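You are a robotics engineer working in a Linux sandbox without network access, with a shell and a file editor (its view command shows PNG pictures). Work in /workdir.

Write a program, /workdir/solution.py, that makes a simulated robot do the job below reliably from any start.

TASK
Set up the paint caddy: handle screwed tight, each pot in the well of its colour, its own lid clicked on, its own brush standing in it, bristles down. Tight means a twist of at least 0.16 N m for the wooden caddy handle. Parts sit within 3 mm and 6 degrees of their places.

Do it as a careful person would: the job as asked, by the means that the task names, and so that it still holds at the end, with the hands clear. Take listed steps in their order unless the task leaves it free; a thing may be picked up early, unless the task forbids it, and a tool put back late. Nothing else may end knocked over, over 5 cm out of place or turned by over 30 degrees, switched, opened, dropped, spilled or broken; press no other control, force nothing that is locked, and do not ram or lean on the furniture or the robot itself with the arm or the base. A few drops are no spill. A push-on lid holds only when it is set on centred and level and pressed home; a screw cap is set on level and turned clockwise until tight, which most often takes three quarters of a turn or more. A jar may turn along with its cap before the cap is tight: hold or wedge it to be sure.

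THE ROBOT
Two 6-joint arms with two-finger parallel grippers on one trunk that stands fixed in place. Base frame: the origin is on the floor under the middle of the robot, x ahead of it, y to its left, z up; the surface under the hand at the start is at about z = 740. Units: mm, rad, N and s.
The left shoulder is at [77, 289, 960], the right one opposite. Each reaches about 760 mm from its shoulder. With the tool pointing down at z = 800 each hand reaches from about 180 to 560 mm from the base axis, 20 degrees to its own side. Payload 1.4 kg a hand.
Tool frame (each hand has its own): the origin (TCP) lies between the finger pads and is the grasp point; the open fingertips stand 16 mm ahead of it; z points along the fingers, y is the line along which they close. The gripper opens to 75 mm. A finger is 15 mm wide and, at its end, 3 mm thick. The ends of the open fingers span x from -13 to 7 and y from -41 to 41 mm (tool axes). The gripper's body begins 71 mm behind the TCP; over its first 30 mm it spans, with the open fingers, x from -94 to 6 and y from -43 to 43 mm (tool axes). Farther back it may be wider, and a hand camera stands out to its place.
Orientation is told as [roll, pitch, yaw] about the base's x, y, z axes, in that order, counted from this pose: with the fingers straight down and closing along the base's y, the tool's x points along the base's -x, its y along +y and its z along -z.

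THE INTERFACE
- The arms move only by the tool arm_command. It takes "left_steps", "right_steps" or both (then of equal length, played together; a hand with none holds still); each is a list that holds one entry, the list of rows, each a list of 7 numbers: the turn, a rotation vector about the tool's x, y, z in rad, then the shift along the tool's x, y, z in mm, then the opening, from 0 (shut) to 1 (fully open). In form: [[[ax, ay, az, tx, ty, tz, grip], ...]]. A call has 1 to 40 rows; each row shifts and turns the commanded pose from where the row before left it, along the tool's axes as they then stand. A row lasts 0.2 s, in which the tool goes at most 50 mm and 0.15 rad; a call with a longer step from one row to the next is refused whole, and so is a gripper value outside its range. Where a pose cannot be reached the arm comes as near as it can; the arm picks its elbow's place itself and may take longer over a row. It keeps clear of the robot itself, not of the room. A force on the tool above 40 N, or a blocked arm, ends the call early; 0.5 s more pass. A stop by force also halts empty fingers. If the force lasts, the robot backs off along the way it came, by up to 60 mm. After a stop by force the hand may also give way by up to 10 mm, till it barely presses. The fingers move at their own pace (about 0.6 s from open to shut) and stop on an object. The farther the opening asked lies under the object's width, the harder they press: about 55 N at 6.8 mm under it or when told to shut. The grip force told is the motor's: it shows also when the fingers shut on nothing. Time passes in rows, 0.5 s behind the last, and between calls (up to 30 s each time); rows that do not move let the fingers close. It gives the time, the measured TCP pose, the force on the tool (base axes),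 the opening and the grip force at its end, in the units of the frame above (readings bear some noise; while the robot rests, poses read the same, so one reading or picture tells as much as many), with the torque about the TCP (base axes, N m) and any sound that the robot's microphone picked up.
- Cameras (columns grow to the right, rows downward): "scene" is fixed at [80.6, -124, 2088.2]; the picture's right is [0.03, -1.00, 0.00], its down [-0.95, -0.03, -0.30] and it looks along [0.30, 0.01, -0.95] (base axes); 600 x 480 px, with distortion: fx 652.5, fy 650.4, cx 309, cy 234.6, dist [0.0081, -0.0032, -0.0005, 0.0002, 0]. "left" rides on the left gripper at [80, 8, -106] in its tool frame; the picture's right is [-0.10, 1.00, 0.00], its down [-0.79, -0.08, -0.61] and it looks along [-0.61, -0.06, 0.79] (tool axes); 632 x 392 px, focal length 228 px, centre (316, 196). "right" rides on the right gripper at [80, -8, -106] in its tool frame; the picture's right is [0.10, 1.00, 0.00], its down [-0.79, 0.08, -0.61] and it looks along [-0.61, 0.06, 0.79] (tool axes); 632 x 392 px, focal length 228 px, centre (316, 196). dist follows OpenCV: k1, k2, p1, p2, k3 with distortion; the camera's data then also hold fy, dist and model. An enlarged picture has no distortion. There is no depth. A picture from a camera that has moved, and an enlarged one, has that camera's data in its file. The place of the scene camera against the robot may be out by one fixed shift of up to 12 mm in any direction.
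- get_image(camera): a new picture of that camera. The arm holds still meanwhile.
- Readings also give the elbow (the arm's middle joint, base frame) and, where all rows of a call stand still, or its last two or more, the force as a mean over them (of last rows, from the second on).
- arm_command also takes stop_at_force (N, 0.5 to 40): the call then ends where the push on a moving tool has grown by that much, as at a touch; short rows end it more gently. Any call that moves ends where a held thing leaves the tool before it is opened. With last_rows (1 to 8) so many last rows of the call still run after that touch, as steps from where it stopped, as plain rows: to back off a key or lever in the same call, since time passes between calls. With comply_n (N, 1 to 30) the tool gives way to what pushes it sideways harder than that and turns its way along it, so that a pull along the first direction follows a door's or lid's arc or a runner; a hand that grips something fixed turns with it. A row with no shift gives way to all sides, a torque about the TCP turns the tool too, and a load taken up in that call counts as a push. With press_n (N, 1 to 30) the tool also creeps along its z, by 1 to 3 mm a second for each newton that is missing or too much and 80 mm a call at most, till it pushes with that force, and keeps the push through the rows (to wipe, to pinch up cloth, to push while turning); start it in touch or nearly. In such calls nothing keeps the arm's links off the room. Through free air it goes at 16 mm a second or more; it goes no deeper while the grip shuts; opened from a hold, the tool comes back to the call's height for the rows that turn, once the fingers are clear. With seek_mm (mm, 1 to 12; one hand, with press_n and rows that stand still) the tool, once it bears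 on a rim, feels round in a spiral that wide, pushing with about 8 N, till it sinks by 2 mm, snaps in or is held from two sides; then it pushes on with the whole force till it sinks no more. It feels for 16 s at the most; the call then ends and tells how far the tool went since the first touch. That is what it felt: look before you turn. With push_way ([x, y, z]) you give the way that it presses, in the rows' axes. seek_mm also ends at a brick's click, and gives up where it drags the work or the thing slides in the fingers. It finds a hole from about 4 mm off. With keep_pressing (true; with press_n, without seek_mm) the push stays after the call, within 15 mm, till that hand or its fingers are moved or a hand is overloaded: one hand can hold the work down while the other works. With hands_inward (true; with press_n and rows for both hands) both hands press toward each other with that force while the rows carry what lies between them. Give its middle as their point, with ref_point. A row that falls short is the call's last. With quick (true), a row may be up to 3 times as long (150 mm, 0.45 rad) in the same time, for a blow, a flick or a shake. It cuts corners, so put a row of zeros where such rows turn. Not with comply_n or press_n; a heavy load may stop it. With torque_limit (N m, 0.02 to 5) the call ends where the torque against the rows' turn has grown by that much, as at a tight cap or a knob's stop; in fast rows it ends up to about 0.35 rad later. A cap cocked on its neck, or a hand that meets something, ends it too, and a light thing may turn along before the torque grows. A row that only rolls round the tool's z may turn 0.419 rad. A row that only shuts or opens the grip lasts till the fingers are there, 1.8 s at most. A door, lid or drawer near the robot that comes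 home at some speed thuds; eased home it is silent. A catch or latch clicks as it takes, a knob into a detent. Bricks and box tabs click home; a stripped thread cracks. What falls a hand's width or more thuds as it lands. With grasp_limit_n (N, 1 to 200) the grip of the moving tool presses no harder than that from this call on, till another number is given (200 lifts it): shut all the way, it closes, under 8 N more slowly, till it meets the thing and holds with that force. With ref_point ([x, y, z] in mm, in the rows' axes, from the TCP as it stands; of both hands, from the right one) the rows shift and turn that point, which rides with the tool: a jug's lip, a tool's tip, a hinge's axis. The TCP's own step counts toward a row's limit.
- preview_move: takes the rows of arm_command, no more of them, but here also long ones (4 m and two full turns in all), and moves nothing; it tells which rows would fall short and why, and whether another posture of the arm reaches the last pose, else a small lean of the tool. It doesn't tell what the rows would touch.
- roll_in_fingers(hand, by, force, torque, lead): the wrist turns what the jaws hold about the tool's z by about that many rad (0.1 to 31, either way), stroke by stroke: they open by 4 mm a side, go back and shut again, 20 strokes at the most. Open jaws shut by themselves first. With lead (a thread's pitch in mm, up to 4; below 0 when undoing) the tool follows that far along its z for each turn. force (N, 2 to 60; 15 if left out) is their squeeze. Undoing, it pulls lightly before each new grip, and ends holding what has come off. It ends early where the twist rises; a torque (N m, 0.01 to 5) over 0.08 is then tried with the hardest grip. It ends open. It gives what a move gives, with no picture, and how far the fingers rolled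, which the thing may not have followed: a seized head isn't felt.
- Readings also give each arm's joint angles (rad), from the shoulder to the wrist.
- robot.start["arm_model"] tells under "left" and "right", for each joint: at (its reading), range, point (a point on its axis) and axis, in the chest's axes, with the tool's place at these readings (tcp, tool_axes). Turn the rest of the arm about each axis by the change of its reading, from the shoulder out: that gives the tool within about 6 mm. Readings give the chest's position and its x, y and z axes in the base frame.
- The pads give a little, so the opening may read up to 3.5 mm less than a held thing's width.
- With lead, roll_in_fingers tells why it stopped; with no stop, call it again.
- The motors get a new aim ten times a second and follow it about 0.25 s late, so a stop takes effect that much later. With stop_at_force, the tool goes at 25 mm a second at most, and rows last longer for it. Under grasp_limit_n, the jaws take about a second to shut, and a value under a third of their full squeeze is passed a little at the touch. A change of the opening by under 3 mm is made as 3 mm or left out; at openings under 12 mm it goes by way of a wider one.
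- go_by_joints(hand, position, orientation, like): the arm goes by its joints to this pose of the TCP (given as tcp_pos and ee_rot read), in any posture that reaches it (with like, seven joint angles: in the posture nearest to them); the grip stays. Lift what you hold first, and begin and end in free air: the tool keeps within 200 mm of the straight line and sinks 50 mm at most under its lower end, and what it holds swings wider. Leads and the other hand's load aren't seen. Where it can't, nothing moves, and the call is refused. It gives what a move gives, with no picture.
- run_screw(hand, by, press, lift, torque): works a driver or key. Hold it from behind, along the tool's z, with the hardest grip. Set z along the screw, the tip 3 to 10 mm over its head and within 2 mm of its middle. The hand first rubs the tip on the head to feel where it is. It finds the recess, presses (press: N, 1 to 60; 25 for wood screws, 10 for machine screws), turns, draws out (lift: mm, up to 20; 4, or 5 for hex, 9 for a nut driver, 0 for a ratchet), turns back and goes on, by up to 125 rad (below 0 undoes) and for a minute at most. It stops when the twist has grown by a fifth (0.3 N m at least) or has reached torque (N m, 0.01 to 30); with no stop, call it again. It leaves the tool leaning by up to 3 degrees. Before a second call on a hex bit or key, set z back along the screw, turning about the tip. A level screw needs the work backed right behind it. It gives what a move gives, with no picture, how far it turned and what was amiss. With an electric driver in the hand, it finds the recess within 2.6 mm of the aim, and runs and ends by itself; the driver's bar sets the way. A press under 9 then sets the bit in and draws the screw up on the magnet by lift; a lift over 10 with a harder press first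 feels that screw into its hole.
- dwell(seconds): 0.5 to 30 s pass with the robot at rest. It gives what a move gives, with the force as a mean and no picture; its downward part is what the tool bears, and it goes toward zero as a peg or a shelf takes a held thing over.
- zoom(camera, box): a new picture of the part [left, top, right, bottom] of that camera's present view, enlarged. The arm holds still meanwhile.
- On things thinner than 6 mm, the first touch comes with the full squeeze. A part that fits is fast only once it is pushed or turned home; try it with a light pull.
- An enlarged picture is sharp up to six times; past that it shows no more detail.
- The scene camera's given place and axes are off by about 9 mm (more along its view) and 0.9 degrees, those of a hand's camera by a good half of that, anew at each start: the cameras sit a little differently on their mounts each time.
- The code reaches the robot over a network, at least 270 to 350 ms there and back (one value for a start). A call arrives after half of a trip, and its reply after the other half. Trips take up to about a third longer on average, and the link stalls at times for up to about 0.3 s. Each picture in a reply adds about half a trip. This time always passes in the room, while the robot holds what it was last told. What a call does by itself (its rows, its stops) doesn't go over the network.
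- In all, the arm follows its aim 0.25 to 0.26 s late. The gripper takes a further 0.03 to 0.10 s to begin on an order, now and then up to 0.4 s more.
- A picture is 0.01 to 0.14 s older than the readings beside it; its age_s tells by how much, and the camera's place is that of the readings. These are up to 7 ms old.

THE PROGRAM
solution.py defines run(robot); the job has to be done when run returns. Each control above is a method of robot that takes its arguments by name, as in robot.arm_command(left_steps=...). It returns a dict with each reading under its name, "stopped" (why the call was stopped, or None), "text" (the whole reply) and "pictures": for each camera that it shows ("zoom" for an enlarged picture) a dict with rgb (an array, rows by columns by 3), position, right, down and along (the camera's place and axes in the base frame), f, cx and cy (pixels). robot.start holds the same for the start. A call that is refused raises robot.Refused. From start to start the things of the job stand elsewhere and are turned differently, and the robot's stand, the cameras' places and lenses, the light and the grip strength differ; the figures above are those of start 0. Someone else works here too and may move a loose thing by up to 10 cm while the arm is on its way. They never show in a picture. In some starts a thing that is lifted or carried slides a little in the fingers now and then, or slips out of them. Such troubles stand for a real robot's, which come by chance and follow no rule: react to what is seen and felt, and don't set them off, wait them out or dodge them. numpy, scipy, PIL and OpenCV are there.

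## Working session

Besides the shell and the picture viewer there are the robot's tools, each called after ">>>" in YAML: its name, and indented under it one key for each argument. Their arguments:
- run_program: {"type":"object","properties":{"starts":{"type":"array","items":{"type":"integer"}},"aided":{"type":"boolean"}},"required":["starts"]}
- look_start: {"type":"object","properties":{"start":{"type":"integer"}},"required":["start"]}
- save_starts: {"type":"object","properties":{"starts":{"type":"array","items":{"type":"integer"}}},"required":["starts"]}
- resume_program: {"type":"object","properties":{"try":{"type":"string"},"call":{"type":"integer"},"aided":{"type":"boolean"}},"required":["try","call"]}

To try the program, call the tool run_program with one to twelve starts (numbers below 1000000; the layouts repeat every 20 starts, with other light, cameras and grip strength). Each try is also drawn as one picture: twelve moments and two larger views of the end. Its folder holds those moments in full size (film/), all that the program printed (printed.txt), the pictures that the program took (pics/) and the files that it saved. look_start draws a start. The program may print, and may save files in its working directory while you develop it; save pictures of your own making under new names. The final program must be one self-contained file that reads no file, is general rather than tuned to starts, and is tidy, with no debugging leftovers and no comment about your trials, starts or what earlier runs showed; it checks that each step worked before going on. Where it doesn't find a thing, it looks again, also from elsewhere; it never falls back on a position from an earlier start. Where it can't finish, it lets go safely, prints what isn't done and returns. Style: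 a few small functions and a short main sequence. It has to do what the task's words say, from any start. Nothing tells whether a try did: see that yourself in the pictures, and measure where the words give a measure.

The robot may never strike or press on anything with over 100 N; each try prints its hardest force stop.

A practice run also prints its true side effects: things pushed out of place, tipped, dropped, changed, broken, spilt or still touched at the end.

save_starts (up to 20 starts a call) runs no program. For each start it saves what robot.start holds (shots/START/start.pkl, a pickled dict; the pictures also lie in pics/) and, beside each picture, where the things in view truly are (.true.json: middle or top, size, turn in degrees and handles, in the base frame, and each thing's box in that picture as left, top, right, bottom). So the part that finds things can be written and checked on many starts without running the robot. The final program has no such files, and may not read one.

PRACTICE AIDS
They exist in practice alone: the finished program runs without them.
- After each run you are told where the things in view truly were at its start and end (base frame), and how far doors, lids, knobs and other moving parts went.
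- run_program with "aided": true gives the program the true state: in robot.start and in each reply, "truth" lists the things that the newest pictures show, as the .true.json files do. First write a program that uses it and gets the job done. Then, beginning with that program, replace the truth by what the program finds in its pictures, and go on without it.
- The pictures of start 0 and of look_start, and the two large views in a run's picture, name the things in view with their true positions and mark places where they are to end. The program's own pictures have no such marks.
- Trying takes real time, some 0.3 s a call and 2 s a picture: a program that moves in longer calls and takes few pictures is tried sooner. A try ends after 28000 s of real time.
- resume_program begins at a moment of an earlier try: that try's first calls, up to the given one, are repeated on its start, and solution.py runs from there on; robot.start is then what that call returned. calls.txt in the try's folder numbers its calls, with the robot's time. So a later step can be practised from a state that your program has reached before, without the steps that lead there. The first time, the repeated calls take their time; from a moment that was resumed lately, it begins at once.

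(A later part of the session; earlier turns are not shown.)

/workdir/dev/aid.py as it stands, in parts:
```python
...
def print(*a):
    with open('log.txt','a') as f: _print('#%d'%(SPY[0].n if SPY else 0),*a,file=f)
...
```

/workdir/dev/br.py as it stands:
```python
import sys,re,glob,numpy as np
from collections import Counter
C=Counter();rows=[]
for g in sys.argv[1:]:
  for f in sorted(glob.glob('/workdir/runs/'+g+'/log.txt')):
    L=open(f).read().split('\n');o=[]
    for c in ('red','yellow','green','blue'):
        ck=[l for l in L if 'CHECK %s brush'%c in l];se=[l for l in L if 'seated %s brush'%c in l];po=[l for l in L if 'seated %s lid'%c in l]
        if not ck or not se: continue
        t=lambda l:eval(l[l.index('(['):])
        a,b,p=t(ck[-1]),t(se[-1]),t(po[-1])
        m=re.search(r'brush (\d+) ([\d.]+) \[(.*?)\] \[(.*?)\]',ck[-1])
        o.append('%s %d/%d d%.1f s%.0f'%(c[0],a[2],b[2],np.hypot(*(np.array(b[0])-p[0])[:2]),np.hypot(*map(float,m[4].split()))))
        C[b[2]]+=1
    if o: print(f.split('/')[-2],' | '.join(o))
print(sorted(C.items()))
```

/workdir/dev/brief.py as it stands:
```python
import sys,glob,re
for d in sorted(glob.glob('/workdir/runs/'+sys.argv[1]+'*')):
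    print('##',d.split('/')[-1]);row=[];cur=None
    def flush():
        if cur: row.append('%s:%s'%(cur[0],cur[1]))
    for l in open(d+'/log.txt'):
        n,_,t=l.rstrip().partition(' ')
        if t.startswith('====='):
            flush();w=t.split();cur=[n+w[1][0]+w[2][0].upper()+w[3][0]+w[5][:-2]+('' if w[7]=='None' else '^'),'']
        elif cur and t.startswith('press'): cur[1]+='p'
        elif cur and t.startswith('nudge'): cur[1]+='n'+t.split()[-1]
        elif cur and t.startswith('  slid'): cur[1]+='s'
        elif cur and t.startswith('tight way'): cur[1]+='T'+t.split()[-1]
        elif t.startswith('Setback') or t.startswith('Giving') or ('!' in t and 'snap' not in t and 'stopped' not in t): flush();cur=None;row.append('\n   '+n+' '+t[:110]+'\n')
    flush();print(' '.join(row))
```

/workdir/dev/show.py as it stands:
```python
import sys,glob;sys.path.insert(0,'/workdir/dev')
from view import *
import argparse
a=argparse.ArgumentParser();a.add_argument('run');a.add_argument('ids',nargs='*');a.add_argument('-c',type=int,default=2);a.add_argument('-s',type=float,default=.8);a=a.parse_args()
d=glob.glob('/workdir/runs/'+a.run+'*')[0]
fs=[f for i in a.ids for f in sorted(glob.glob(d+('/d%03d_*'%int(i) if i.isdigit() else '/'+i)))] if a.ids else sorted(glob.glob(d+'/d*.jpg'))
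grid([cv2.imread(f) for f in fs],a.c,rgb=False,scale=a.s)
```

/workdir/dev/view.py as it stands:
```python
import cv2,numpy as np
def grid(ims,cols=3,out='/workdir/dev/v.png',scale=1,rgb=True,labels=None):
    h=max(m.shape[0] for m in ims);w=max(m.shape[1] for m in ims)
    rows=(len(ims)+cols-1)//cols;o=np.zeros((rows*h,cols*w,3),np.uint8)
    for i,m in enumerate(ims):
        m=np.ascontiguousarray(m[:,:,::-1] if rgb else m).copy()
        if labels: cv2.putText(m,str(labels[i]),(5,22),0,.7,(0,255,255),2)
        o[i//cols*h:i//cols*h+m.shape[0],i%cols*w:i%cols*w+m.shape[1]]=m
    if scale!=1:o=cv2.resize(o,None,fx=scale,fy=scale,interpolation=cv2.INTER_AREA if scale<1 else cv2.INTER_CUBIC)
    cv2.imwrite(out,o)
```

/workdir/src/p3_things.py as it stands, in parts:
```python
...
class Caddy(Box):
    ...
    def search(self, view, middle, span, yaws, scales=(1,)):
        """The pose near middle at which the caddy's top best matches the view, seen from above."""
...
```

>>> run_program:
  starts: [140,141,142,144,145,146,147,148]
  aided: true

```text
start 140: the program ran to its end; ended at 1735 s after 827 calls; force stops 0; side effects: none; picture: runs/047_start140/film.png
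truly, at the start (base frame, mm): paint caddy middle [535.0, -65.0, 764.0], turned -91.0 degrees; red paint pot middle [466.0, 194.0, 771.0], turned 69.0 degrees; red chubby brush middle [428.0, -357.0, 822.0], turned -58.0 degrees; yellow paint pot middle [611.0, 162.0, 771.0], turned 90.0 degrees; yellow chubby brush middle [453.0, -396.0, 822.0], turned -58.0 degrees; green paint pot middle [498.0, 281.0, 771.0], turned -71.0 degrees; green chubby brush middle [478.0, -434.0, 822.0], turned -58.0 degrees; blue paint pot middle [375.0, 276.0, 771.0], turned 108.0 degrees; blue chubby brush middle [404.0, -318.0, 822.0], turned -58.0 degrees; wooden caddy handle middle [394.0, 52.0, 757.0], turned -2.0 degrees; red funnel lid middle [668.0, -171.0, 751.0], turned 99.0 degrees; yellow funnel lid middle [348.0, 163.0, 751.0], turned 162.0 degrees; green funnel lid middle [327.0, -100.0, 751.0], turned -168.0 degrees; blue funnel lid middle [635.0, 14.0, 751.0], turned -88.0 degrees; brush block middle [441.0, -376.0, 764.0], turned -58.0 degrees
truly, at the end (base frame, mm): paint caddy middle [535.0, -63.0, 764.0], turned -91.0 degrees; red paint pot middle [543.0, 74.0, 779.0], turned 56.0 degrees; red chubby brush middle [544.0, 74.0, 827.0], turned -50.0 degrees; yellow paint pot middle [541.0, -2.0, 779.0], turned 41.0 degrees; yellow chubby brush middle [541.0, -2.0, 827.0], turned -17.0 degrees; green paint pot middle [540.0, -125.0, 779.0], turned -141.0 degrees; green chubby brush middle [540.0, -126.0, 826.0], turned -20.0 degrees; blue paint pot middle [538.0, -201.0, 779.0], turned 71.0 degrees; blue chubby brush middle [538.0, -200.0, 826.0], turned -41.0 degrees; wooden caddy handle middle [541.0, -63.0, 827.0], turned 79.0 degrees; red funnel lid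 middle [543.0, 74.0, 811.0], turned 92.0 degrees; yellow funnel lid middle [541.0, -2.0, 811.0], turned 136.0 degrees; green funnel lid middle [540.0, -125.0, 811.0], turned -146.0 degrees; blue funnel lid middle [538.0, -201.0, 811.0], turned -132.0 degrees; brush block middle [441.0, -376.0, 764.0], turned -58.0 degrees
Setback: a part slipped from the fingers
Not done: []

start 141: the program ran to its end; ended at 3498 s after 1523 calls; force stops 8, the hardest at 43 N; side effects: none; picture: runs/047_start141/film.png
truly, at the start (base frame, mm): paint caddy middle [441.0, 6.0, 764.0], turned -89.0 degrees; red paint pot middle [553.0, 100.0, 771.0], turned -47.0 degrees; red chubby brush middle [403.0, -336.0, 822.0], turned -58.0 degrees; yellow paint pot middle [648.0, 276.0, 771.0], turned -115.0 degrees; yellow chubby brush middle [428.0, -375.0, 822.0], turned -58.0 degrees; green paint pot middle [587.0, -15.0, 771.0], turned -4.0 degrees; green chubby brush middle [453.0, -413.0, 822.0], turned -58.0 degrees; blue paint pot middle [486.0, 324.0, 771.0], turned -165.0 degrees; blue chubby brush middle [379.0, -297.0, 822.0], turned -58.0 degrees; wooden caddy handle middle [570.0, -130.0, 757.0], turned 40.0 degrees; red funnel lid middle [301.0, -74.0, 751.0], turned -91.0 degrees; yellow funnel lid middle [321.0, 132.0, 751.0], turned 152.0 degrees; green funnel lid middle [545.0, -286.0, 751.0], turned -156.0 degrees; blue funnel lid middle [317.0, 19.0, 751.0], turned -53.0 degrees; brush block middle [416.0, -355.0, 764.0], turned -58.0 degrees
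truly, at the end (base frame, mm): paint caddy middle [415.0, 17.0, 764.0], turned -81.0 degrees; red paint pot middle [298.0, -131.0, 766.0], turned -137.0 degrees; red chubby brush middle [330.0, 584.0, 747.0], turned -48.0 degrees; yellow paint pot middle [412.0, 79.0, 779.0], turned -174.0 degrees; yellow chubby brush middle [412.0, 78.0, 826.0], turned 16.0 degrees; green paint pot middle [431.0, -44.0, 779.0], turned 46.0 degrees; green chubby brush middle [299.0, 4.0, 747.0], turned -122.0 degrees; blue paint pot middle [443.0, -118.0, 779.0], turned 166.0 degrees; blue chubby brush middle [443.0, -119.0, 826.0], turned -25.0 degrees; wooden caddy handle middle [421.0, 18.0, 827.0], turned -109.0 degrees; red funnel lid middle [320.0, -153.0, 768.0], turned -138.0 degrees; yellow funnel lid middle [412.0, 79.0, 811.0], turned 112.0 degrees; green funnel lid middle [431.0, -44.0, 811.0], turned -71.0 degrees; blue funnel lid middle [443.0, -118.0, 811.0], turned -76.0 degrees; brush block middle [416.0, -355.0, 764.0], turned -58.0 degrees
Setback: the brown handle is not where it was
Setback: a part slipped from the fingers
Setback: the red brush is not in its place
Setback: the red lid does not go in
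Setback: the red lid is not where it was
Setback: the fingers missed the red pot
Setback: the fingers missed the red pot
Setback: the red pot is not where it was
Setback: the fingers missed the red pot
Setback: the red pot is not where it was
Setback: the fingers missed the red pot
Setback: the fingers missed the red pot
Not done: ['red pot', 'red lid', 'red brush', 'green brush']

start 142: the program ran to its end; ended at 1502 s after 705 calls; force stops 0; side effects: none; picture: runs/047_start142/film.png
truly, at the start (base frame, mm): paint caddy middle [472.0, 36.0, 764.0], turned -92.0 degrees; red paint pot middle [529.0, 261.0, 771.0], turned -19.0 degrees; red chubby brush middle [433.0, -251.0, 822.0], turned -78.0 degrees; yellow paint pot middle [520.0, 428.0, 771.0], turned 75.0 degrees; yellow chubby brush middle [442.0, -296.0, 822.0], turned -78.0 degrees; green paint pot middle [653.0, 279.0, 771.0], turned -166.0 degrees; green chubby brush middle [452.0, -341.0, 822.0], turned -78.0 degrees; blue paint pot middle [612.0, 116.0, 771.0], turned 43.0 degrees; blue chubby brush middle [423.0, -206.0, 822.0], turned -78.0 degrees; wooden caddy handle middle [273.0, 174.0, 757.0], turned -115.0 degrees; red funnel lid middle [331.0, -96.0, 751.0], turned -93.0 degrees; yellow funnel lid middle [435.0, 362.0, 751.0], turned 174.0 degrees; green funnel lid middle [365.0, 170.0, 751.0], turned 73.0 degrees; blue funnel lid middle [598.0, -60.0, 751.0], turned 64.0 degrees; brush block middle [437.0, -273.0, 764.0], turned -78.0 degrees
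truly, at the end (base frame, mm): paint caddy middle [472.0, 35.0, 764.0], turned -92.0 degrees; red paint pot middle [483.0, 172.0, 779.0], turned -9.0 degrees; red chubby brush middle [482.0, 172.0, 826.0], turned -48.0 degrees; yellow paint pot middle [480.0, 97.0, 779.0], turned 110.0 degrees; yellow chubby brush middle [480.0, 96.0, 826.0], turned 9.0 degrees; green paint pot middle [476.0, -27.0, 779.0], turned -141.0 degrees; green chubby brush middle [476.0, -27.0, 826.0], turned -39.0 degrees; blue paint pot middle [473.0, -103.0, 779.0], turned -3.0 degrees; blue chubby brush middle [473.0, -103.0, 826.0], turned -69.0 degrees; wooden caddy handle middle [478.0, 35.0, 827.0], turned -157.0 degrees; red funnel lid middle [483.0, 172.0, 811.0], turned -59.0 degrees; yellow funnel lid middle [480.0, 97.0, 811.0], turned 83.0 degrees; green funnel lid middle [476.0, -27.0, 811.0], turned 70.0 degrees; blue funnel lid middle [473.0, -103.0, 811.0], turned 50.0 degrees; brush block middle [438.0, -273.0, 764.0], turned -78.0 degrees
Not done: []

start 144: the program ran to its end; ended at 1559 s after 754 calls; force stops 0; side effects: none; picture: runs/047_start144/film.png
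truly, at the start (base frame, mm): paint caddy middle [480.0, 0.0, 764.0], turned -90.0 degrees; red paint pot middle [506.0, 296.0, 771.0], turned 59.0 degrees; red chubby brush middle [456.0, -319.0, 822.0], turned -88.0 degrees; yellow paint pot middle [269.0, 166.0, 771.0], turned -125.0 degrees; yellow chubby brush middle [458.0, -365.0, 822.0], turned -88.0 degrees; green paint pot middle [395.0, 453.0, 771.0], turned -49.0 degrees; green chubby brush middle [460.0, -411.0, 822.0], turned -88.0 degrees; blue paint pot middle [334.0, 256.0, 771.0], turned 93.0 degrees; blue chubby brush middle [455.0, -274.0, 822.0], turned -88.0 degrees; wooden caddy handle middle [592.0, 13.0, 757.0], turned -20.0 degrees; red funnel lid middle [409.0, 268.0, 751.0], turned 169.0 degrees; yellow funnel lid middle [612.0, 154.0, 751.0], turned 147.0 degrees; green funnel lid middle [354.0, -277.0, 751.0], turned -140.0 degrees; blue funnel lid middle [363.0, 126.0, 751.0], turned -127.0 degrees; brush block middle [457.0, -342.0, 764.0], turned -88.0 degrees
truly, at the end (base frame, mm): paint caddy middle [478.0, 0.0, 764.0], turned -90.0 degrees; red paint pot middle [485.0, 136.0, 779.0], turned 34.0 degrees; red chubby brush middle [486.0, 136.0, 826.0], turned -40.0 degrees; yellow paint pot middle [485.0, 62.0, 779.0], turned -118.0 degrees; yellow chubby brush middle [485.0, 62.0, 826.0], turned -21.0 degrees; green paint pot middle [483.0, -63.0, 779.0], turned -20.0 degrees; green chubby brush middle [482.0, -64.0, 826.0], turned -40.0 degrees; blue paint pot middle [484.0, -137.0, 779.0], turned 50.0 degrees; blue chubby brush middle [484.0, -139.0, 826.0], turned -70.0 degrees; wooden caddy handle middle [484.0, 0.0, 827.0], turned 8.0 degrees; red funnel lid middle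 [485.0, 136.0, 811.0], turned 150.0 degrees; yellow funnel lid middle [485.0, 62.0, 811.0], turned 141.0 degrees; green funnel lid middle [483.0, -63.0, 811.0], turned -62.0 degrees; blue funnel lid middle [484.0, -137.0, 811.0], turned -171.0 degrees; brush block middle [458.0, -342.0, 764.0], turned -88.0 degrees
Setback: the yellow lid is not where it was
Not done: []

start 145: the program ran to its end; ended at 1606 s after 760 calls; force stops 0; side effects: none; picture: runs/047_start145/film.png
truly, at the start (base frame, mm): paint caddy middle [471.0, 58.0, 764.0], turned 91.0 degrees; red paint pot middle [268.0, 303.0, 771.0], turned -165.0 degrees; red chubby brush middle [545.0, -282.0, 822.0], turned -83.0 degrees; yellow paint pot middle [597.0, 525.0, 771.0], turned -129.0 degrees; yellow chubby brush middle [551.0, -328.0, 822.0], turned -83.0 degrees; green paint pot middle [541.0, 395.0, 771.0], turned 57.0 degrees; green chubby brush middle [556.0, -373.0, 822.0], turned -83.0 degrees; blue paint pot middle [360.0, 160.0, 771.0], turned 112.0 degrees; blue chubby brush middle [539.0, -236.0, 822.0], turned -83.0 degrees; wooden caddy handle middle [342.0, -117.0, 757.0], turned -107.0 degrees; red funnel lid middle [633.0, -154.0, 751.0], turned 1.0 degrees; yellow funnel lid middle [425.0, 289.0, 751.0], turned 175.0 degrees; green funnel lid middle [435.0, -255.0, 751.0], turned -9.0 degrees; blue funnel lid middle [624.0, 167.0, 751.0], turned 104.0 degrees; brush block middle [548.0, -305.0, 764.0], turned -83.0 degrees
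truly, at the end (base frame, mm): paint caddy middle [470.0, 58.0, 764.0], turned 91.0 degrees; red paint pot middle [468.0, -80.0, 779.0], turned 83.0 degrees; red chubby brush middle [468.0, -81.0, 827.0], turned -58.0 degrees; yellow paint pot middle [466.0, -4.0, 779.0], turned -142.0 degrees; yellow chubby brush middle [466.0, -5.0, 826.0], turned -3.0 degrees; green paint pot middle [463.0, 121.0, 779.0], turned -6.0 degrees; green chubby brush middle [462.0, 122.0, 826.0], turned -51.0 degrees; blue paint pot middle [462.0, 195.0, 779.0], turned 174.0 degrees; blue chubby brush middle [462.0, 195.0, 827.0], turned -60.0 degrees; wooden caddy handle middle [464.0, 58.0, 827.0], turned -4.0 degrees; red funnel lid middle [468.0, -80.0, 811.0], turned 27.0 degrees; yellow funnel lid middle [466.0, -4.0, 811.0], turned 170.0 degrees; green funnel lid middle [463.0, 121.0, 811.0], turned -14.0 degrees; blue funnel lid middle [462.0, 195.0, 811.0], turned 118.0 degrees
Setback: a part slipped from the fingers
Not done: []

start 146: the program ran to its end; ended at 1943 s after 937 calls; force stops 0; side effects: none; picture: runs/047_start146/film.png
truly, at the start (base frame, mm): paint caddy middle [667.0, -200.0, 764.0], turned 93.0 degrees; red paint pot middle [392.0, 344.0, 771.0], turned 156.0 degrees; red chubby brush middle [455.0, -326.0, 822.0], turned -89.0 degrees; yellow paint pot middle [571.0, 241.0, 771.0], turned 22.0 degrees; yellow chubby brush middle [456.0, -372.0, 822.0], turned -89.0 degrees; green paint pot middle [608.0, 334.0, 771.0], turned -9.0 degrees; green chubby brush middle [457.0, -418.0, 822.0], turned -89.0 degrees; blue paint pot middle [543.0, 19.0, 771.0], turned 148.0 degrees; blue chubby brush middle [454.0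, -280.0, 822.0], turned -89.0 degrees; wooden caddy handle middle [329.0, -241.0, 757.0], turned 123.0 degrees; red funnel lid middle [674.0, 129.0, 751.0], turned 85.0 degrees; yellow funnel lid middle [501.0, -84.0, 751.0], turned 98.0 degrees; green funnel lid middle [544.0, -179.0, 751.0], turned -41.0 degrees; blue funnel lid middle [380.0, 32.0, 751.0], turned 8.0 degrees; brush block middle [456.0, -349.0, 764.0], turned -89.0 degrees
truly, at the end (base frame, mm): paint caddy middle [652.0, -204.0, 764.0], turned 93.0 degrees; red paint pot middle [653.0, -341.0, 779.0], turned 49.0 degrees; red chubby brush middle [655.0, -342.0, 827.0], turned -92.0 degrees; yellow paint pot middle [649.0, -266.0, 779.0], turned -10.0 degrees; yellow chubby brush middle [648.0, -266.0, 827.0], turned -61.0 degrees; green paint pot middle [643.0, -142.0, 779.0], turned -176.0 degrees; green chubby brush middle [644.0, -142.0, 827.0], turned -64.0 degrees; blue paint pot middle [639.0, -67.0, 779.0], turned 116.0 degrees; blue chubby brush middle [640.0, -67.0, 827.0], turned -73.0 degrees; wooden caddy handle middle [646.0, -204.0, 827.0], turned -125.0 degrees; red funnel lid middle [653.0, -341.0, 811.0], turned 10.0 degrees; yellow funnel lid middle [649.0, -266.0, 811.0], turned 119.0 degrees; green funnel lid middle [643.0, -142.0, 811.0], turned -80.0 degrees; blue funnel lid middle [639.0, -67.0, 811.0], turned -25.0 degrees; brush block middle [456.0, -349.0, 764.0], turned -89.0 degrees
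Not done: []

start 147: the program ran to its end; ended at 1528 s after 725 calls; force stops 0; side effects: none; picture: runs/047_start147/film.png
truly, at the start (base frame, mm): paint caddy middle [459.0, -57.0, 764.0], turned -91.0 degrees; red paint pot middle [396.0, 249.0, 771.0], turned -36.0 degrees; red chubby brush middle [509.0, -369.0, 822.0], turned -107.0 degrees; yellow paint pot middle [531.0, 333.0, 771.0], turned -46.0 degrees; yellow chubby brush middle [496.0, -413.0, 822.0], turned -107.0 degrees; green paint pot middle [575.0, 46.0, 771.0], turned -127.0 degrees; green chubby brush middle [482.0, -457.0, 822.0], turned -107.0 degrees; blue paint pot middle [616.0, -66.0, 771.0], turned 147.0 degrees; blue chubby brush middle [522.0, -325.0, 822.0], turned -107.0 degrees; wooden caddy handle middle [652.0, -312.0, 757.0], turned 153.0 degrees; red funnel lid middle [589.0, -208.0, 751.0], turned 21.0 degrees; yellow funnel lid middle [299.0, 117.0, 751.0], turned 112.0 degrees; green funnel lid middle [351.0, -443.0, 751.0], turned -15.0 degrees; blue funnel lid middle [336.0, -90.0, 751.0], turned 164.0 degrees; brush block middle [502.0, -391.0, 764.0], turned -107.0 degrees
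truly, at the end (base frame, mm): paint caddy middle [459.0, -58.0, 764.0], turned -91.0 degrees; red paint pot middle [468.0, 80.0, 779.0], turned -56.0 degrees; red chubby brush middle [467.0, 81.0, 826.0], turned -60.0 degrees; yellow paint pot middle [466.0, 4.0, 779.0], turned -118.0 degrees; yellow chubby brush middle [466.0, 3.0, 827.0], turned -5.0 degrees; green paint pot middle [463.0, -119.0, 779.0], turned -152.0 degrees; green chubby brush middle [463.0, -120.0, 827.0], turned -66.0 degrees; blue paint pot middle [462.0, -195.0, 779.0], turned 121.0 degrees; blue chubby brush middle [462.0, -196.0, 826.0], turned -90.0 degrees; wooden caddy handle middle [465.0, -58.0, 827.0], turned 138.0 degrees; red funnel lid middle [468.0, 80.0, 811.0], turned 44.0 degrees; yellow funnel lid middle [466.0, 4.0, 811.0], turned 93.0 degrees; green funnel lid middle [463.0, -119.0, 811.0], turned 86.0 degrees; blue funnel lid middle [462.0, -195.0, 811.0], turned 144.0 degrees; brush block middle [502.0, -391.0, 764.0], turned -107.0 degrees
Not done: []

start 148: the program ran to its end; ended at 1648 s after 782 calls; force stops 0; side effects: none; picture: runs/047_start148/film.png
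truly, at the start (base frame, mm): paint caddy middle [560.0, -290.0, 764.0], turned -91.0 degrees; red paint pot middle [309.0, 279.0, 771.0], turned 3.0 degrees; red chubby brush middle [460.0, -292.0, 822.0], turned -90.0 degrees; yellow paint pot middle [553.0, 188.0, 771.0], turned -124.0 degrees; yellow chubby brush middle [460.0, -338.0, 822.0], turned -90.0 degrees; green paint pot middle [637.0, 220.0, 771.0], turned -46.0 degrees; green chubby brush middle [460.0, -384.0, 822.0], turned -90.0 degrees; blue paint pot middle [512.0, 378.0, 771.0], turned 95.0 degrees; blue chubby brush middle [460.0, -246.0, 822.0], turned -90.0 degrees; wooden caddy handle middle [275.0, -122.0, 757.0], turned -98.0 degrees; red funnel lid middle [397.0, 109.0, 751.0], turned 151.0 degrees; yellow funnel lid middle [496.0, 85.0, 751.0], turned -169.0 degrees; green funnel lid middle [280.0, 42.0, 751.0], turned -127.0 degrees; blue funnel lid middle [496.0, -2.0, 751.0], turned -20.0 degrees; brush block middle [460.0, -315.0, 764.0], turned -90.0 degrees
truly, at the end (base frame, mm): paint caddy middle [555.0, -291.0, 764.0], turned -93.0 degrees; red paint pot middle [567.0, -154.0, 779.0], turned -61.0 degrees; red chubby brush middle [567.0, -155.0, 826.0], turned -74.0 degrees; yellow paint pot middle [564.0, -229.0, 779.0], turned 173.0 degrees; yellow chubby brush middle [566.0, -229.0, 827.0], turned -27.0 degrees; green paint pot middle [558.0, -352.0, 779.0], turned -79.0 degrees; green chubby brush middle [557.0, -352.0, 826.0], turned -87.0 degrees; blue paint pot middle [555.0, -428.0, 779.0], turned -6.0 degrees; blue chubby brush middle [554.0, -427.0, 826.0], turned -111.0 degrees; wooden caddy handle middle [561.0, -291.0, 827.0], turned -80.0 degrees;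 red funnel lid middle [567.0, -154.0, 811.0], turned 118.0 degrees; yellow funnel lid middle [564.0, -229.0, 811.0], turned 111.0 degrees; green funnel lid middle [558.0, -352.0, 811.0], turned -130.0 degrees; blue funnel lid middle [555.0, -428.0, 811.0], turned -59.0 degrees; brush block middle [460.0, -315.0, 764.0], turned -90.0 degrees
Not done: []
```

```bash
cd /workdir; python3 dev/brief.py 047; python3 dev/br.py '047*'; grep -v -E " (locate|perched|round|found|seated|stray|caddy) " runs/047_start141/log.txt | awk '/===== red brush/{f=1} f' | head -70 | cut -c1-190
```

```text
## 047_start140
#98bLl38^: #117bHl43^:T2.0 #136bHr30:pppppspspspsn0.49 #415rPl23:p #441yPl38:p #464gPl60:T2.9 
   #475    ! heard: thud
 
   #475 Setback: a part slipped from the fingers
 #521gPr60:T0.8p #544bPr52:T0.9p #569rLr38:p #595yLl30:p #623gLr23:p #653bLr15:p #680rBr75:p #705yBr38:p #730gBr30:p #755bBr23:p
## 047_start141
#122bHl36^: 
   #124 Setback: the brown handle is not where it was
 #171bHr15^: #190bHl15:pn0.34 #427rPl23:sssp #451yPl30:ssp #475gPr30:p #499bPl30: 
   #509 Setback: a part slipped from the fingers
 #557bPl30:p #580rLl15:p #608yLl15:p #636gLr15:T0.4T0.1pp #670bLr15:p #697rBr45:ssp #722yBr30:p #747gBr15:p #772bBr15:p #844gBr75^: #864rBl15:psp 
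   #895    ! heard: thud
 
   #898 Setback: the red brush is not in its place
 #944rLl17:ppppppppppppp 
   #1111 Setback: the red lid does not go in
 
   #1122 Setback: the red lid is not where it was
 #1170rPl11^:ss #1189rPr27^: 
   #1198 Setback: the fingers missed the red pot
 #1246rPr28^: 
   #1254 Setback: the fingers missed the red pot
 #1302rPr25^: 
   #1304 Setback: the red pot is not where it was
 #1351rPr25^: 
   #1359 Setback: the fingers missed the red pot
 #1407rPr26^: 
   #1409 Setback: the red pot is not where it was
 #1456rPr25^: 
   #1464 Setback: the fingers missed the red pot
 #1512rPr26^: 
   #1520 Setback: the fingers missed the red pot

## 047_start142
#98bHl35^: #116bHl15:pn0.35 #338rPl8:p #362yPl8:p #386gPl52:p #409bPl30:sp #433rLl15:pp #465yLl15:T0.8p #494gLr23:p #523bLr30:p #550rBr52:pp #584yBr38:p #609gBr23:p #634bBr23:p
## 047_start144
#98bHr37^:ss #116bHl23:pn0.34 #338rPl15:p #362yPl30:p #386gPl60:p #410bPr38:sssp #436rLl15:p #465yLl30: 
   #468 Setback: the yellow lid is not where it was
 #515yLl23:p #541gLr15:p #570bLr15:sssp #598rBr52:p #623yBr38:pp #656gBr23:p #681bBr23:p
## 047_start145
#99bHr13^: #117bHl15:ssspspsn0.35 #348rPl23:p #372yPl60:p #396gPl0:p #420bPl0:p #444rLr30:p #472yLl15:p #500gLr15^: 
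   #512 Setback: a part slipped from the fingers
 #560gLl15:p #585bLl30:p #611rBr23:p #636yBr30:p #661gBr45:p #686bBr52:p
## 047_start146
#100bHr27^: #119bHr52:pn0.35 #352rPl15^: #372rPr30:p #396yPl15^: #417yPr38:p #441gPl23^:ss #462gPr52:p #486bPr45:p #510rLl45^: #531rLr30:p #559yLr38:p #588gLr38:p #616bLr38:p #644rBr45:p #669yBr45:p #694gBr45:p #719bBr52:p #792gBr45:p #865gBr49:p
## 047_start147
#98bHr47^: #117bHl14^: #136bHr15:pppsn0.4 #371rPl15:p #396yPl30:p #420gPr45:p #444bPr38:sssp #468rLr23:p #495yLl23:p #523gLr15:p #552bLr15:p #580rBr38:p #604yBr30:p #629gBr23:p #654bBr15:p
## 047_start148
#125bHr21^: #144bHr23:pn0.36 #383rPr45:p #408yPr60:p #433gPl38^: #453gPr38:p #478bPl15^: #499bPr15:p #523rLr23:p #551yLr32:p #578gLr23:p #606bLr23:p #634rBr38:p #659yBr30:p #684gBr30:p #709bBr30:p
047_start140 r 1/1 d1.0 s1 | y 1/0 d0.0 s1 | g 0/0 d1.0 s0 | b 0/0 d1.0 s0
047_start141 r 89/89 d475.9 s0 | y 0/0 d1.0 s1 | g 4/4 d20.2 s3 | b 0/0 d1.0 s0
047_start142 r 0/0 d1.0 s1 | y 0/0 d1.0 s2 | g 0/0 d0.0 s0 | b 0/0 d0.0 s0
047_start144 r 0/0 d1.0 s1 | y 0/0 d0.0 s1 | g 0/0 d1.4 s0 | b 0/0 d2.0 s0
047_start145 r 1/1 d1.0 s1 | y 0/0 d1.0 s1 | g 0/0 d1.4 s1 | b 1/1 d0.0 s1
047_start146 r 3/3 d2.2 s1 | y 3/1 d1.0 s0 | g 1/1 d1.0 s0 | b 1/1 d1.0 s1
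047_start147 r 0/0 d1.4 s1 | y 1/1 d1.0 s1 | g 1/1 d1.0 s1 | b 0/0 d1.0 s0
047_start148 r 0/0 d1.0 s1 | y 4/4 d2.0 s1 | g 0/0 d1.0 s0 | b 0/0 d1.4 s0
[(0, 20), (1, 8), (3, 1), (4, 2), (89, 1)]
#697 ===== red brush right tilt 45.0 stop None 
#699 see red brush 86 1.0 [-2.1  0.1  0.5] [ 386.7 -346.3  822.8] ([403.0, -336.0, 822.0], -58.0, 0)
#701 see red brush 98 1.0 [ 0.  -0.6 -0.5] [ 386.6 -346.9  822.3] ([403.0, -336.0, 822.0], -58.0, 0)
#703 at [ 0.6 -0.2  1.2] [0.4 0.3 0.8]
#704 width 14.1
#706 held red brush 86 0.96 [ 4.1  1.7 -0.5] [ 0.1 -0.1] [ 387.8 -345.   879.1] 0.6 ([402.0, -336.0, 880.0], -58.0, 1)
#710   slid? 95 1.0 [ 2.8  1.1 -0.6 -0.  -0. ] 95 1.0
#710 held red brush 95 1.0 [ 4.3  1.7 -0.9] [-0.1 -0. ] [432.7 133.2 925.2] 0.8 ([441.0, 142.0, 928.0], -33.0, 1)
#713   slid? 86 0.96 [ 2.8  1.1 -0.4  0.1 -0.2] 93 1.0
#713 held red brush 86 0.96 [ 4.2  1.7 -0.6] [ 0.1 -0.3] [437.  131.6 914.8] 0.2 ([445.0, 140.0, 914.0], -33.0, 1)
#714 down 60 [-0.6 -0.3 59.1] [ 0.4 -0.1  0.8]
#715 down 30 [-0.8  0.4 30.6] [-0.1  0.2  1. ]
#716 down 0 [ 3.5  3.9 13.3] [-1.1 -0.5  3.9]
#717 press [-2.  -2.7 11.1] [ 0.3  0.7 -0.5]
#722 CHECK red brush 79 0.98 [-2.5 -2.2 -0.2] [1.5 6.8] ([443.0, 140.0, 826.0], -32.0, 10)
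#722 ===== yellow brush right tilt 30.0 stop None 
#724 see yellow brush 120 1.0 [-0.2  0.9  1.7] [ 411.4 -384.1  824. ] ([428.0, -375.0, 822.0], -58.0, 0)
#726 see yellow brush 119 1.0 [ 0.2  0.8 -0. ] [ 411.  -383.3  823.9] ([428.0, -375.0, 822.0], -58.0, 0)
#728 at [-0.2  0.5 -0.2] [-0.1 -0.4  0.8]
#729 width 14.1
#731 held yellow brush 80 1.0 [ 1.2 -0.9 -1.1] [ 0.  -0.3] [ 410.2 -384.4  882.1] 1.9 ([427.0, -374.0, 882.0], -57.0, 0)
#735 held yellow brush 85 1.0 [ 1.1 -1.  -1.2] [ 0.  -0.1] [433.8  59.3 926.7] 0.6 ([443.0, 70.0, 927.0], 9.0, 2)
#738 held yellow brush 84 1.0 [ 1.1 -0.9 -1.3] [ 0.1 -0.1] [435.4  57.5 914.1] 0.5 ([445.0, 69.0, 913.0], 9.0, 3)
#739 down 60 [ 0.7 -0.5 59.5] [2.  2.2 0.3]
#740 down 30 [-0.3 -0.1 31.9] [-0.1 -0.2  0.2]
#741 down 0 [-0.6 -0.1  0.1] [ 0.2 -0.   0.7]
#742 press [-1.   0.1 -1.4] [-1.5 -1.5  1.9]
#747 CHECK yellow brush 83 1.0 [ 1.1 -0.7  2.1] [0.9 1. ] ([445.0, 67.0, 826.0], 9.0, 0)
#747 ===== green brush right tilt 15.0 stop None 
#749 see green brush 120 0.99 [-0.   3.5  0.2] [ 436.9 -421.7  822.4] ([453.0, -413.0, 822.0], -58.0, 0)
#751 see green brush 119 0.98 [ 0.5 -1.2  1.3] [ 437.1 -422.8  823.8] ([453.0, -413.0, 822.0], -58.0, 0)
#753 at [ 0.7 -0.4  1.5] [0.2 0.3 0.8]
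#754 width 14.1
#756 held green brush 82 1.0 [ 0.2 -0.2  0. ] [ 0.1 -0.4] [ 434.2 -423.   881.2] 0.4 ([450.0, -413.0, 880.0], -57.0, 1)
#760 held green brush 81 1.0 [ 0.1 -0.5  0.1] [-0.1 -0.4] [433.9 -63.5 929.7] 0.1 ([445.0, -53.0, 930.0], -3.0, 1)
#763 held green brush 81 1.0 [ 0.1 -0.5  0.1] [-0.1 -0.5] [436.4 -66.5 914.1] 0.2 ([448.0, -56.0, 913.0], -3.0, 1)
#764 down 60 [ 0.4 -0.3 58.7] [2.4 1.4 0.4]
#765 down 30 [-0.2  0.3 30. ] [0.2 0.1 0.4]
#766 down 0 [0.2 0.2 1.2] [-0.1 -0.2  0.4]
#767 press [-1.  -0.4 -0.5] [-1.2 -0.8  1.2]
#772 CHECK green brush 85 1.0 [ 2.7 -3.2  3.1] [-2.2 -1.9] ([448.0, -55.0, 827.0], -3.0, 4)
#772 ===== blue brush right tilt 15.0 stop None 
#774 see blue brush 119 0.99 [0.2 0.7 1.7] [ 363.5 -306.   824. ] ([379.0, -297.0, 822.0], -58.0, 0)
#776 see blue brush 121 1.0 [0.  1.  0.5] [ 363.2 -305.1  824.4] ([379.0, -297.0, 822.0], -58.0, 0)
#778 at [0.9 1.9 1.6] [-0.4 -0.4  0.9]
#779 width 14.2
#781 held blue brush 83 1.0 [ 2.1 -1.8 -0.2] [-0.4 -0.6] [ 362.  -306.7  880.6] 1.1 ([377.0, -297.0, 880.0], -57.0, 1)
#785 held blue brush 79 1.0 [ 2.2 -1.5 -0.6] [-0.3 -0.6] [ 435.2 -139.1  929.1] 0.4 ([449.0, -129.0, 929.0], -34.0, 2)
#788 held blue brush 82 1.0 [ 2.5 -1.2 -1.6] [-0.2 -0.7] [ 435.9 -139.9  912.5] 0.2 ([449.0, -129.0, 910.0], -33.0, 2)
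#789 down 60 [ 0.2 -0.6 62.4] [1.6 0.9 0.2]
#790 down 30 [ 0.   0.5 31.1] [0.4 0.1 0.5]
#791 down 0 [0.2 0.3 1. ] [ 0.4 -0.4  0.7]
#792 press [-0.5  0.7  0.3] [0.7 0.  5.9]
#797 CHECK blue brush 84 1.0 [ 2.  -1.8  2.3] [0.2 0. ] ([448.0, -132.0, 826.0], -33.0, 0)
#844 ===== green brush right tilt 75.0 stop [237.5  52.5 747.3] 
#847 see green brush 48 0.67 [ 2.4 -0.8  0.8] [441.2 -62.9 823. ] ([448.0, -55.0, 827.0], -3.0, 4)
#849 see green brush 65 0.78 [-2.7 -0.6  3.5] [440.2 -63.  826.5] ([448.0, -55.0, 827.0], -3.0, 4)
#851 at [ 0.  -0.7  1.6] [-0.4  0.   0.7]
#852 width 13.9
#854 held green brush 63 1.0 [0.2 1.1 1.8] [ 1.2 -0.4] [439.6 -64.2 927.1] 3.6 ([449.0, -56.0, 926.0], -3.0, 4)
#857 held green brush 65 1.0 [0.1 0.7 1.1] [ 1.2 -0.1] [288.2  -0.3 807.6] 90.6 ([299.0, 5.0, 809.0], 46.0, 90)
#860 set [-2.  -1.8 -1.5] [ 0.5 -0.5  2.8]
#864 see green brush 116 0.97 [-3.  -1.3 -0.9] [287.7  -0.9 744. ] ([299.0, 4.0, 747.0], -122.0, 89)
#864 ===== red brush left tilt 15.0 stop None 
#868 see red brush 81 0.98 [-4.3 -0.1  1.1] [434.7 134.5 826.4] ([443.0, 140.0, 826.0], -32.0, 11)
#870 see red brush 83 0.99 [-1.1 -0.5 -0.1] [434.3 134.8 826.4] ([443.0, 140.0, 826.0], -32.0, 11)
#872 at [-0.4  0.2  0. ] [-0.4 -0.1  0.5]
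#873 width 14.2
#875 held red brush 70 0.92 [-0.2  1.6  0.3] [0.1 0.9] [434.3 134.8 926.8] 13.5 ([443.0, 141.0, 927.0], -32.0, 11)
#878 held red brush 71 0.92 [0.5 1.6 0. ] [-0.1  1. ] [436.5 133.8 927.7] 0.4 ([446.0, 142.0, 929.0], 22.0, 3)
```

```bash
cd /workdir; grep -v -E " (locate|perched|round|stray|caddy) " runs/047_start141/log.txt | awk '/^#878 held/{f=1} f' | grep -v -E "found (yellow|blue|brush)" | head -64 | cut -c1-190; python3 dev/show.py 047_start141 722 881 888 898 -c 3 -s 0.5
```

```text
#878 held red brush 71 0.92 [0.5 1.6 0. ] [-0.1  1. ] [436.5 133.8 927.7] 0.4 ([446.0, 142.0, 929.0], 22.0, 3)
#881 held red brush 70 0.91 [0.3 1.5 0.1] [-0.1  1. ] [437.1 134.5 915.9] 0.3 ([447.0, 142.0, 917.0], 22.0, 3)
#882 down 60 [ 24.5 -10.2  83.4] [ 1.2 -0.2  9.2]
#883 press [-4.9  1.8 75.1] [-1.6  0.6 -0.6]
#884 more [-8.1  3.1 66.2] [ 0.8 -0.6  0.2]
#885 more [-10.    5.6  55.6] [ 0.7 -0.6  0.3]
#886 more [-10.9   3.8  47.7] [ 1.  -0.   0.5]
#889   slid? 43 0.54 [-1.5  0.1  0.3  0.2 -0.7] 80 1.0
#889 held red brush 80 1.0 [-28.4  -8.6   6.2] [-4.2 11.9] [420.6 140.3 919.3] 11.8 ([430.0, 147.0, 919.0], 17.0, 17)
#890 down 60 [ 0.6  0.6 61.1] [ 0.4 -0.2  0.7]
#891 down 30 [-2.8  1.1 30.4] [0.4 0.1 0.8]
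#892 down 0 [ 5.6 -0.5  8.4] [0.1 0.9 4.4]
#893 press [ 3.6 -1.1  9.3] [-1.   1.   1.7]
#895    ! heard: thud
#898 CHECK red brush 5 0.06 [-1.   0.3  0.1] [-0.2 -0.4] ([330.0, 584.0, 747.0], -48.0, 89)
#898 Setback: the red brush is not in its place
#944   seated brown handle 653 0.94 [-0.5  0.6 -0.6] 0.2 ([446.0, 6.0, 827.0], -117.0, 0)
#944   seated red pot 34 0.74 [-2.  -1.4 -0.3] 1.6 ([443.0, 134.0, 792.0], -64.0, 25)
#944   seated yellow pot 30 0.71 [ 0.2 -0.6  0. ] 0.4 ([445.0, 67.0, 779.0], 179.0, 1)
#944   seated green pot 29 0.72 [-0.1 -0.5 -0. ] 0.6 ([447.0, -57.0, 779.0], 38.0, 0)
#944   seated blue pot 39 0.91 [ 0.1  0.1 -0. ] 0.4 ([448.0, -132.0, 779.0], 158.0, 0)
#944   seated red lid 94 0.33 [ 2.4 -2.3 -4.2] 3.3 ([440.0, 121.0, 821.0], -72.0, 25)
#944   seated yellow lid 244 0.78 [ 1.2 -0.1  0.8] 1.9 ([445.0, 66.0, 812.0], 105.0, 1)
#944   seated green lid 358 0.9 [ 0.2 -0.2  0.4] 1.0 ([447.0, -57.0, 811.0], -78.0, 0)
#944   seated blue lid 315 0.91 [ 0.4  0.3 -0. ] 0.4 ([448.0, -132.0, 811.0], -84.0, 0)
#944   seated yellow brush 391 0.95 [ 0.5 -1.4  1.1] 1.4 ([444.0, 65.0, 827.0], 9.0, 1)
#944   seated blue brush 392 0.96 [ 1.7 -1.5  0.9] 0.6 ([448.0, -132.0, 826.0], -33.0, 0)
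#944   seated red brush 71 0.18 [-13.4  15.    5.7] 15.2 ([330.0, 584.0, 747.0], -48.0, 89)
#944   found red brush [329.4 577.8 747.3] 0.01 ([330.0, 584.0, 747.0], -48.0, 89) 454 0.82 thorough
#944   found green brush [288.8  -2.7 747.3] 0.0 ([299.0, 4.0, 747.0], -122.0, 89) 535 0.91 thorough
#944   found red lid [432.4 112.  820.4] 0.91 ([440.0, 121.0, 821.0], -72.0, 25) 272 0.85 thorough
#944 ===== red lid left tilt 17.0 stop None 
#946 see red lid 101 0.95 [0.1 2.  0.7] [431.5 113.3 821.7] ([440.0, 121.0, 821.0], -72.0, 25)
#948 see red lid 106 0.96 [ 0.4 -0.2  0.2] [431.8 113.3 821.9] ([440.0, 121.0, 821.0], -72.0, 25)
#950 at [ 0.1 -0.5  1.3] [ 0.2 -0.   1. ]
#951 width 54.3
#953 held red lid 72 1.0 [ 0.3 -0.7  2. ] [-0.1 -0.4] [430.6 113.9 860.4] 24.4 ([438.0, 122.0, 860.0], -71.0, 24)
#956 held red lid 70 0.99 [ 0.3 -0.7  2. ] [-0.1 -0.4] [435.6 135.2 838.4] 0.5 ([443.0, 144.0, 838.0], -1.0, 1)
#956 pot 34 0.71 [-0.7  1.2  0.5]
#959 held red lid 72 1.0 [ 0.3 -0.7  2. ] [-0.  -0.4] [436.4 135.4 827.3] 0.1 ([444.0, 144.0, 827.0], -1.0, 0)
#959 pot 29 1.0 [0.4 0.5 0. ]
#960 down 4 [ 0.2 -0.2  3.8] [0.5 0.  0.4]
#961 press [-0.5 -0.1  0.5] [ 1.8 -0.9  0.9]
#963 click 10 [-1.3 -0.3 -2.1] [-1.   0.4 12.2] 
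#964 click 16 [-1.4 -1.  -2.9] [-3.   1.2 18.2] 
#965 click 20 [ 0.2 -0.5 -3.5] [-7.   1.5 22.2] 
#966 click 24 [-1.1 -0.2 -4.5] [-3.3  0.1 20.2] 
#967 click 28 [-1.9  0.  -8.2] [-8.4  1.3 26.9] 
#970 held red lid 72 1.0 [ 0.3 -0.7  2. ] [ 0.3 -0.5] [426.5 139.1 818.8] 3.2 ([433.0, 147.0, 818.0], -1.0, 4)
#970 pot 16 1.0 [ 2.1 -0.   0. ]
#971 down 4 [-2.3  0.8  1.7] [0.2 0.1 0.7]
#972 press [-2.2  1.1 -0.4] [-0.2 -0.2  3.5]
#974 click 10 [-3.9  0.6 -3.3] [-2.8  0.9 14.6] 
#975 click 16 [-3.3  1.4 -4. ] [-8.2  2.  20.6] 
#976 click 20 [-4.3  1.8 -6.3] [-8.1  1.3 25.3] 
#977 click 24 [-5.   2.1 -8.8] [-9.7  1.7 29.6] 
#978 click 28 [ -5.8   2.1 -10.1] [-11.8   2.6  34.8] 
#981 held red lid 72 1.0 [ 0.3 -0.6  2. ] [ 0.6 -0.7] [415.1 141.5 819.5] 3.3 ([421.0, 149.0, 819.0], -2.0, 4)
#981 pot 17 1.0 [ 2.  -0.1  0. ]
#982 down 4 [-3.1  1.2  2.2] [0.  0.2 0.9]
#983 press [-3.7  1.  -0.5] [-1.4  0.4  6.2]
#985 click 10 [-5.2  1.2 -2.9] [-3.9  0.6 14.8] 
#986 click 16 [-5.2  1.8 -3.9] [-7.7  1.1 21.9] 
#987 click 20 [-5.8  1.8 -6.6] [-10.4   2.6  24.3] 
```

View /workdir/dev/v.png

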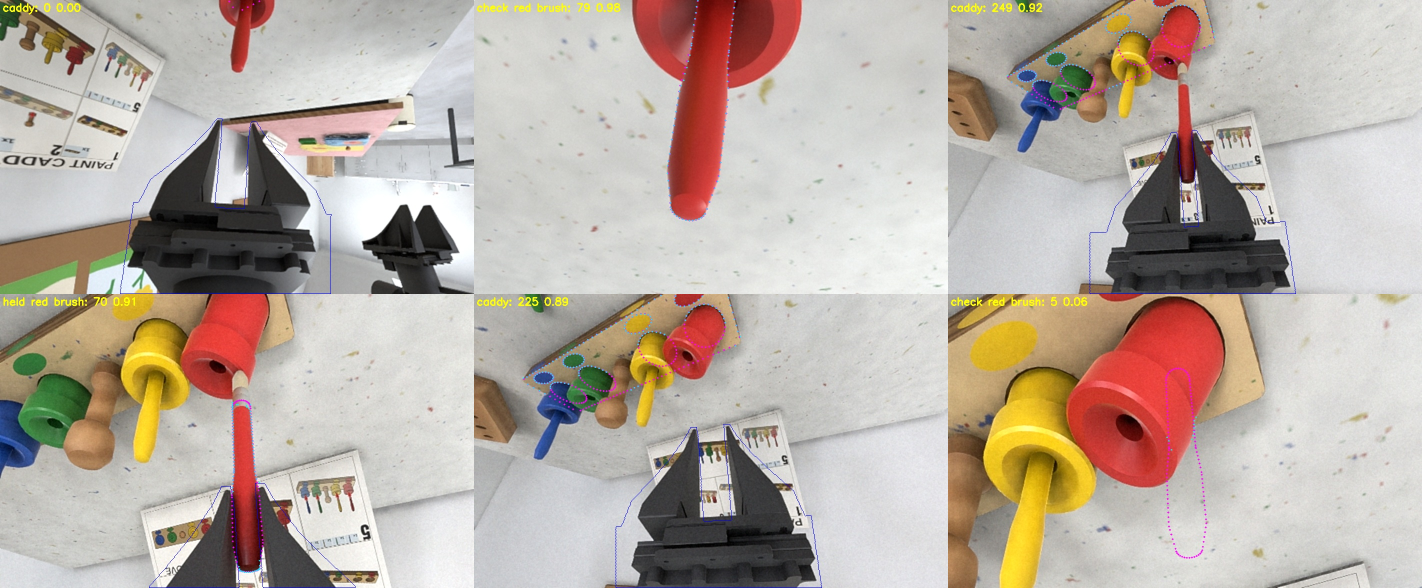

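```bash
cd /workdir; grep -H -E "seated \w+ brush" runs/04[47]*/log.txt | python3 -c "
import sys,re,collections
d=collections.defaultdict(list)
for l in sys.stdin:
    m=re.search(r'\] (\S+) \(\[.*\], \S+, (\d+)\)',l);d[int(m.group(2))].append(float(m.group(1)))
for k in sorted(d): print(k,sorted(d[k]))"; grep -A22 -E "^#(792|865) ===== green" runs/047_start146/log.txt | grep -v -E " (caddy|stray|see|at|width) "| cut -c1-150; grep -h -B4 "CHECK .* brush" runs/04[47]*/log.txt | grep -E "press|more" | awk '{print $1,$2,$3,$4,$5,$6}' | python3 -c "
import sys,re,numpy as np
z=[float(re.search(r'\[([^\]]*)\]',l).group(1).split()[2]) for l in sys.stdin];print(np.sort(z))"
```

```text
0 [0.1, 0.1, 0.1, 0.1, 0.1, 0.1, 0.1, 0.2, 0.2, 0.2, 0.2, 0.2, 0.2, 0.2, 0.2, 0.3, 0.3, 0.3, 0.3, 0.3, 0.3, 0.3, 0.3, 0.3, 0.3, 0.3, 0.4, 0.4, 0.4, 0.4, 0.4, 0.4, 0.4, 0.4, 0.5, 0.5, 0.5, 0.5, 0.5, 0.5, 0.6, 0.6, 0.6, 0.6, 0.6, 0.6, 0.6, 0.7, 0.8, 1.0, 1.2, 1.6]
1 [0.1, 0.4, 0.4, 0.4, 0.4, 0.6, 0.7, 0.7, 0.7, 0.8, 0.8, 0.9, 1.0, 1.0, 1.4, 1.6]
2 [2.7]
3 [2.5, 2.6, 2.6, 2.6, 2.8]
4 [3.4, 3.6, 4.1]
5 [5.2]
11 [11.0, 11.2]
89 [15.2]
#792 ===== green brush right tilt 45.0 stop None 
#801 held green brush 81 1.0 [-0.7  1.2  3.1] [0.2 0.6] [ 647.1 -132.7  927. ] 1.3 ([645.0, -140.0, 929.0], -69.0, 5)
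#804 held green brush 82 1.0 [-0.5  1.3  3.1] [0.2 0.4] [ 642.8 -134.8  928.5] 0.1 ([640.0, -143.0, 930.0], -70.0, 4)
#807 held green brush 81 1.0 [-0.8  1.4  3.1] [0.2 0.8] [ 642.8 -132.3  915. ] 0.6 ([640.0, -141.0, 916.0], -70.0, 4)
#808 down 60 [ 0.2 -0.  59.3] [0.4 0.4 0.9]
#809 down 30 [ 0.8 -1.  31.1] [0.3 0.1 0.5]
#810 down 0 [ 0.2 -0.2  0.7] [0.3 0.6 0.6]
#811 press [-1.  -0.6 -1.5] [2.6 1.3 1.8]
#816 CHECK green brush 75 0.94 [ 1.2 -0.5 -1.4] [ 4.8 -1.6] ([647.0, -142.0, 826.0], -70.0, 11)
#865   seated brown handle 747 0.91 [-0.7 -0.4 -1.1] 0.3 ([646.0, -204.0, 827.0], -125.0, 0)
#865   seated red pot 63 0.83 [-1.   0.6  0.1] 1.8 ([653.0, -341.0, 779.0], 49.0, 0)
#865   seated yellow pot 69 0.87 [ 0.7 -0.1  0. ] 1.3 ([649.0, -266.0, 779.0], -10.0, 0)
#865   seated green pot 61 0.79 [-0.5 -0.1  0. ] 0.5 ([643.0, -142.0, 779.0], -177.0, 0)
#865   seated blue pot 57 0.76 [-0.9 -0.6  0. ] 0.8 ([639.0, -67.0, 779.0], 116.0, 0)
#865   seated red lid 303 0.81 [ 0.1  0.2 -0.5] 1.6 ([653.0, -341.0, 811.0], 10.0, 0)
--
#865 ===== green brush right tilt 49.0 stop None 
#874 held green brush 68 0.87 [2.  0.8 3.2] [-0.6 -0.3] [ 647.7 -133.3  926.3] 12.2 ([648.0, -140.0, 928.0], -70.0, 11)
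#877 held green brush 71 0.9 [2. 1. 3.] [-0.7 -0.3] [ 643.6 -133.3  928.3] 0.4 ([644.0, -141.0, 931.0], -64.0, 1)
#880 held green brush 66 0.85 [2.1 1.2 3. ] [-0.7 -0.3] [ 642.9 -132.7  912.7] 0.5 ([643.0, -140.0, 916.0], -64.0, 1)
#881 down 60 [-0.2 -0.4 58.4] [0.1 0.1 0.8]
#882 down 30 [-0.6 -0.7 28.6] [ 0.6 -0.2  0.9]
#883 down 0 [-0.9  1.1 -2.1] [ 0.2 -0.1  0.5]
#884 press [-1.2 -0.4 -3.8] [-0.9  0.6  4.3]
#889 CHECK green brush 75 0.95 [-1.2 -0.9 -2. ] [-0.2 -0.3] ([644.0, -142.0, 827.0], -64.0, 1)
#937   seated brown handle 789 0.93 [-0.3 -0.4 -0.9] 0.2 ([646.0, -204.0, 827.0], -125.0, 0)
#937   seated red pot 67 0.87 [-0.3  0.4  0. ] 0.8 ([653.0, -341.0, 779.0], 49.0, 0)
#937   seated yellow pot 74 0.94 [ 0.3  0.3 -0. ] 0.7 ([649.0, -266.0, 779.0], -10.0, 0)
#937   seated green pot 68 0.87 [-0.5 -0.7 -0. ] 1.2 ([643.0, -142.0, 779.0], -176.0, 0)
#937   seated blue pot 68 0.85 [-0.7 -0.6 -0.1] 0.7 ([639.0, -67.0, 779.0], 116.0, 0)
#937   seated red lid 320 0.86 [ 0.4  0.1 -0.1] 0.5 ([653.0, -341.0, 811.0], 10.0, 0)
[-3.8 -2.8 -2.8 -2.5 -2.4 -2.4 -2.1 -2.  -2.  -1.9 -1.9 -1.8 -1.5 -1.5
 -1.4 -1.4 -1.2 -1.1 -1.1 -1.  -1.  -0.9 -0.9 -0.9 -0.8 -0.7 -0.6 -0.6
 -0.5 -0.5 -0.5 -0.4 -0.4 -0.3 -0.3 -0.3 -0.2 -0.1 -0.1 -0.1 -0.1  0.2
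  0.2  0.3  0.3  0.4  0.4  0.6  0.7  0.7  0.7  0.7  0.8  0.8  0.9  2.
  3.3  9.3 11.1 33.  42.6]
```

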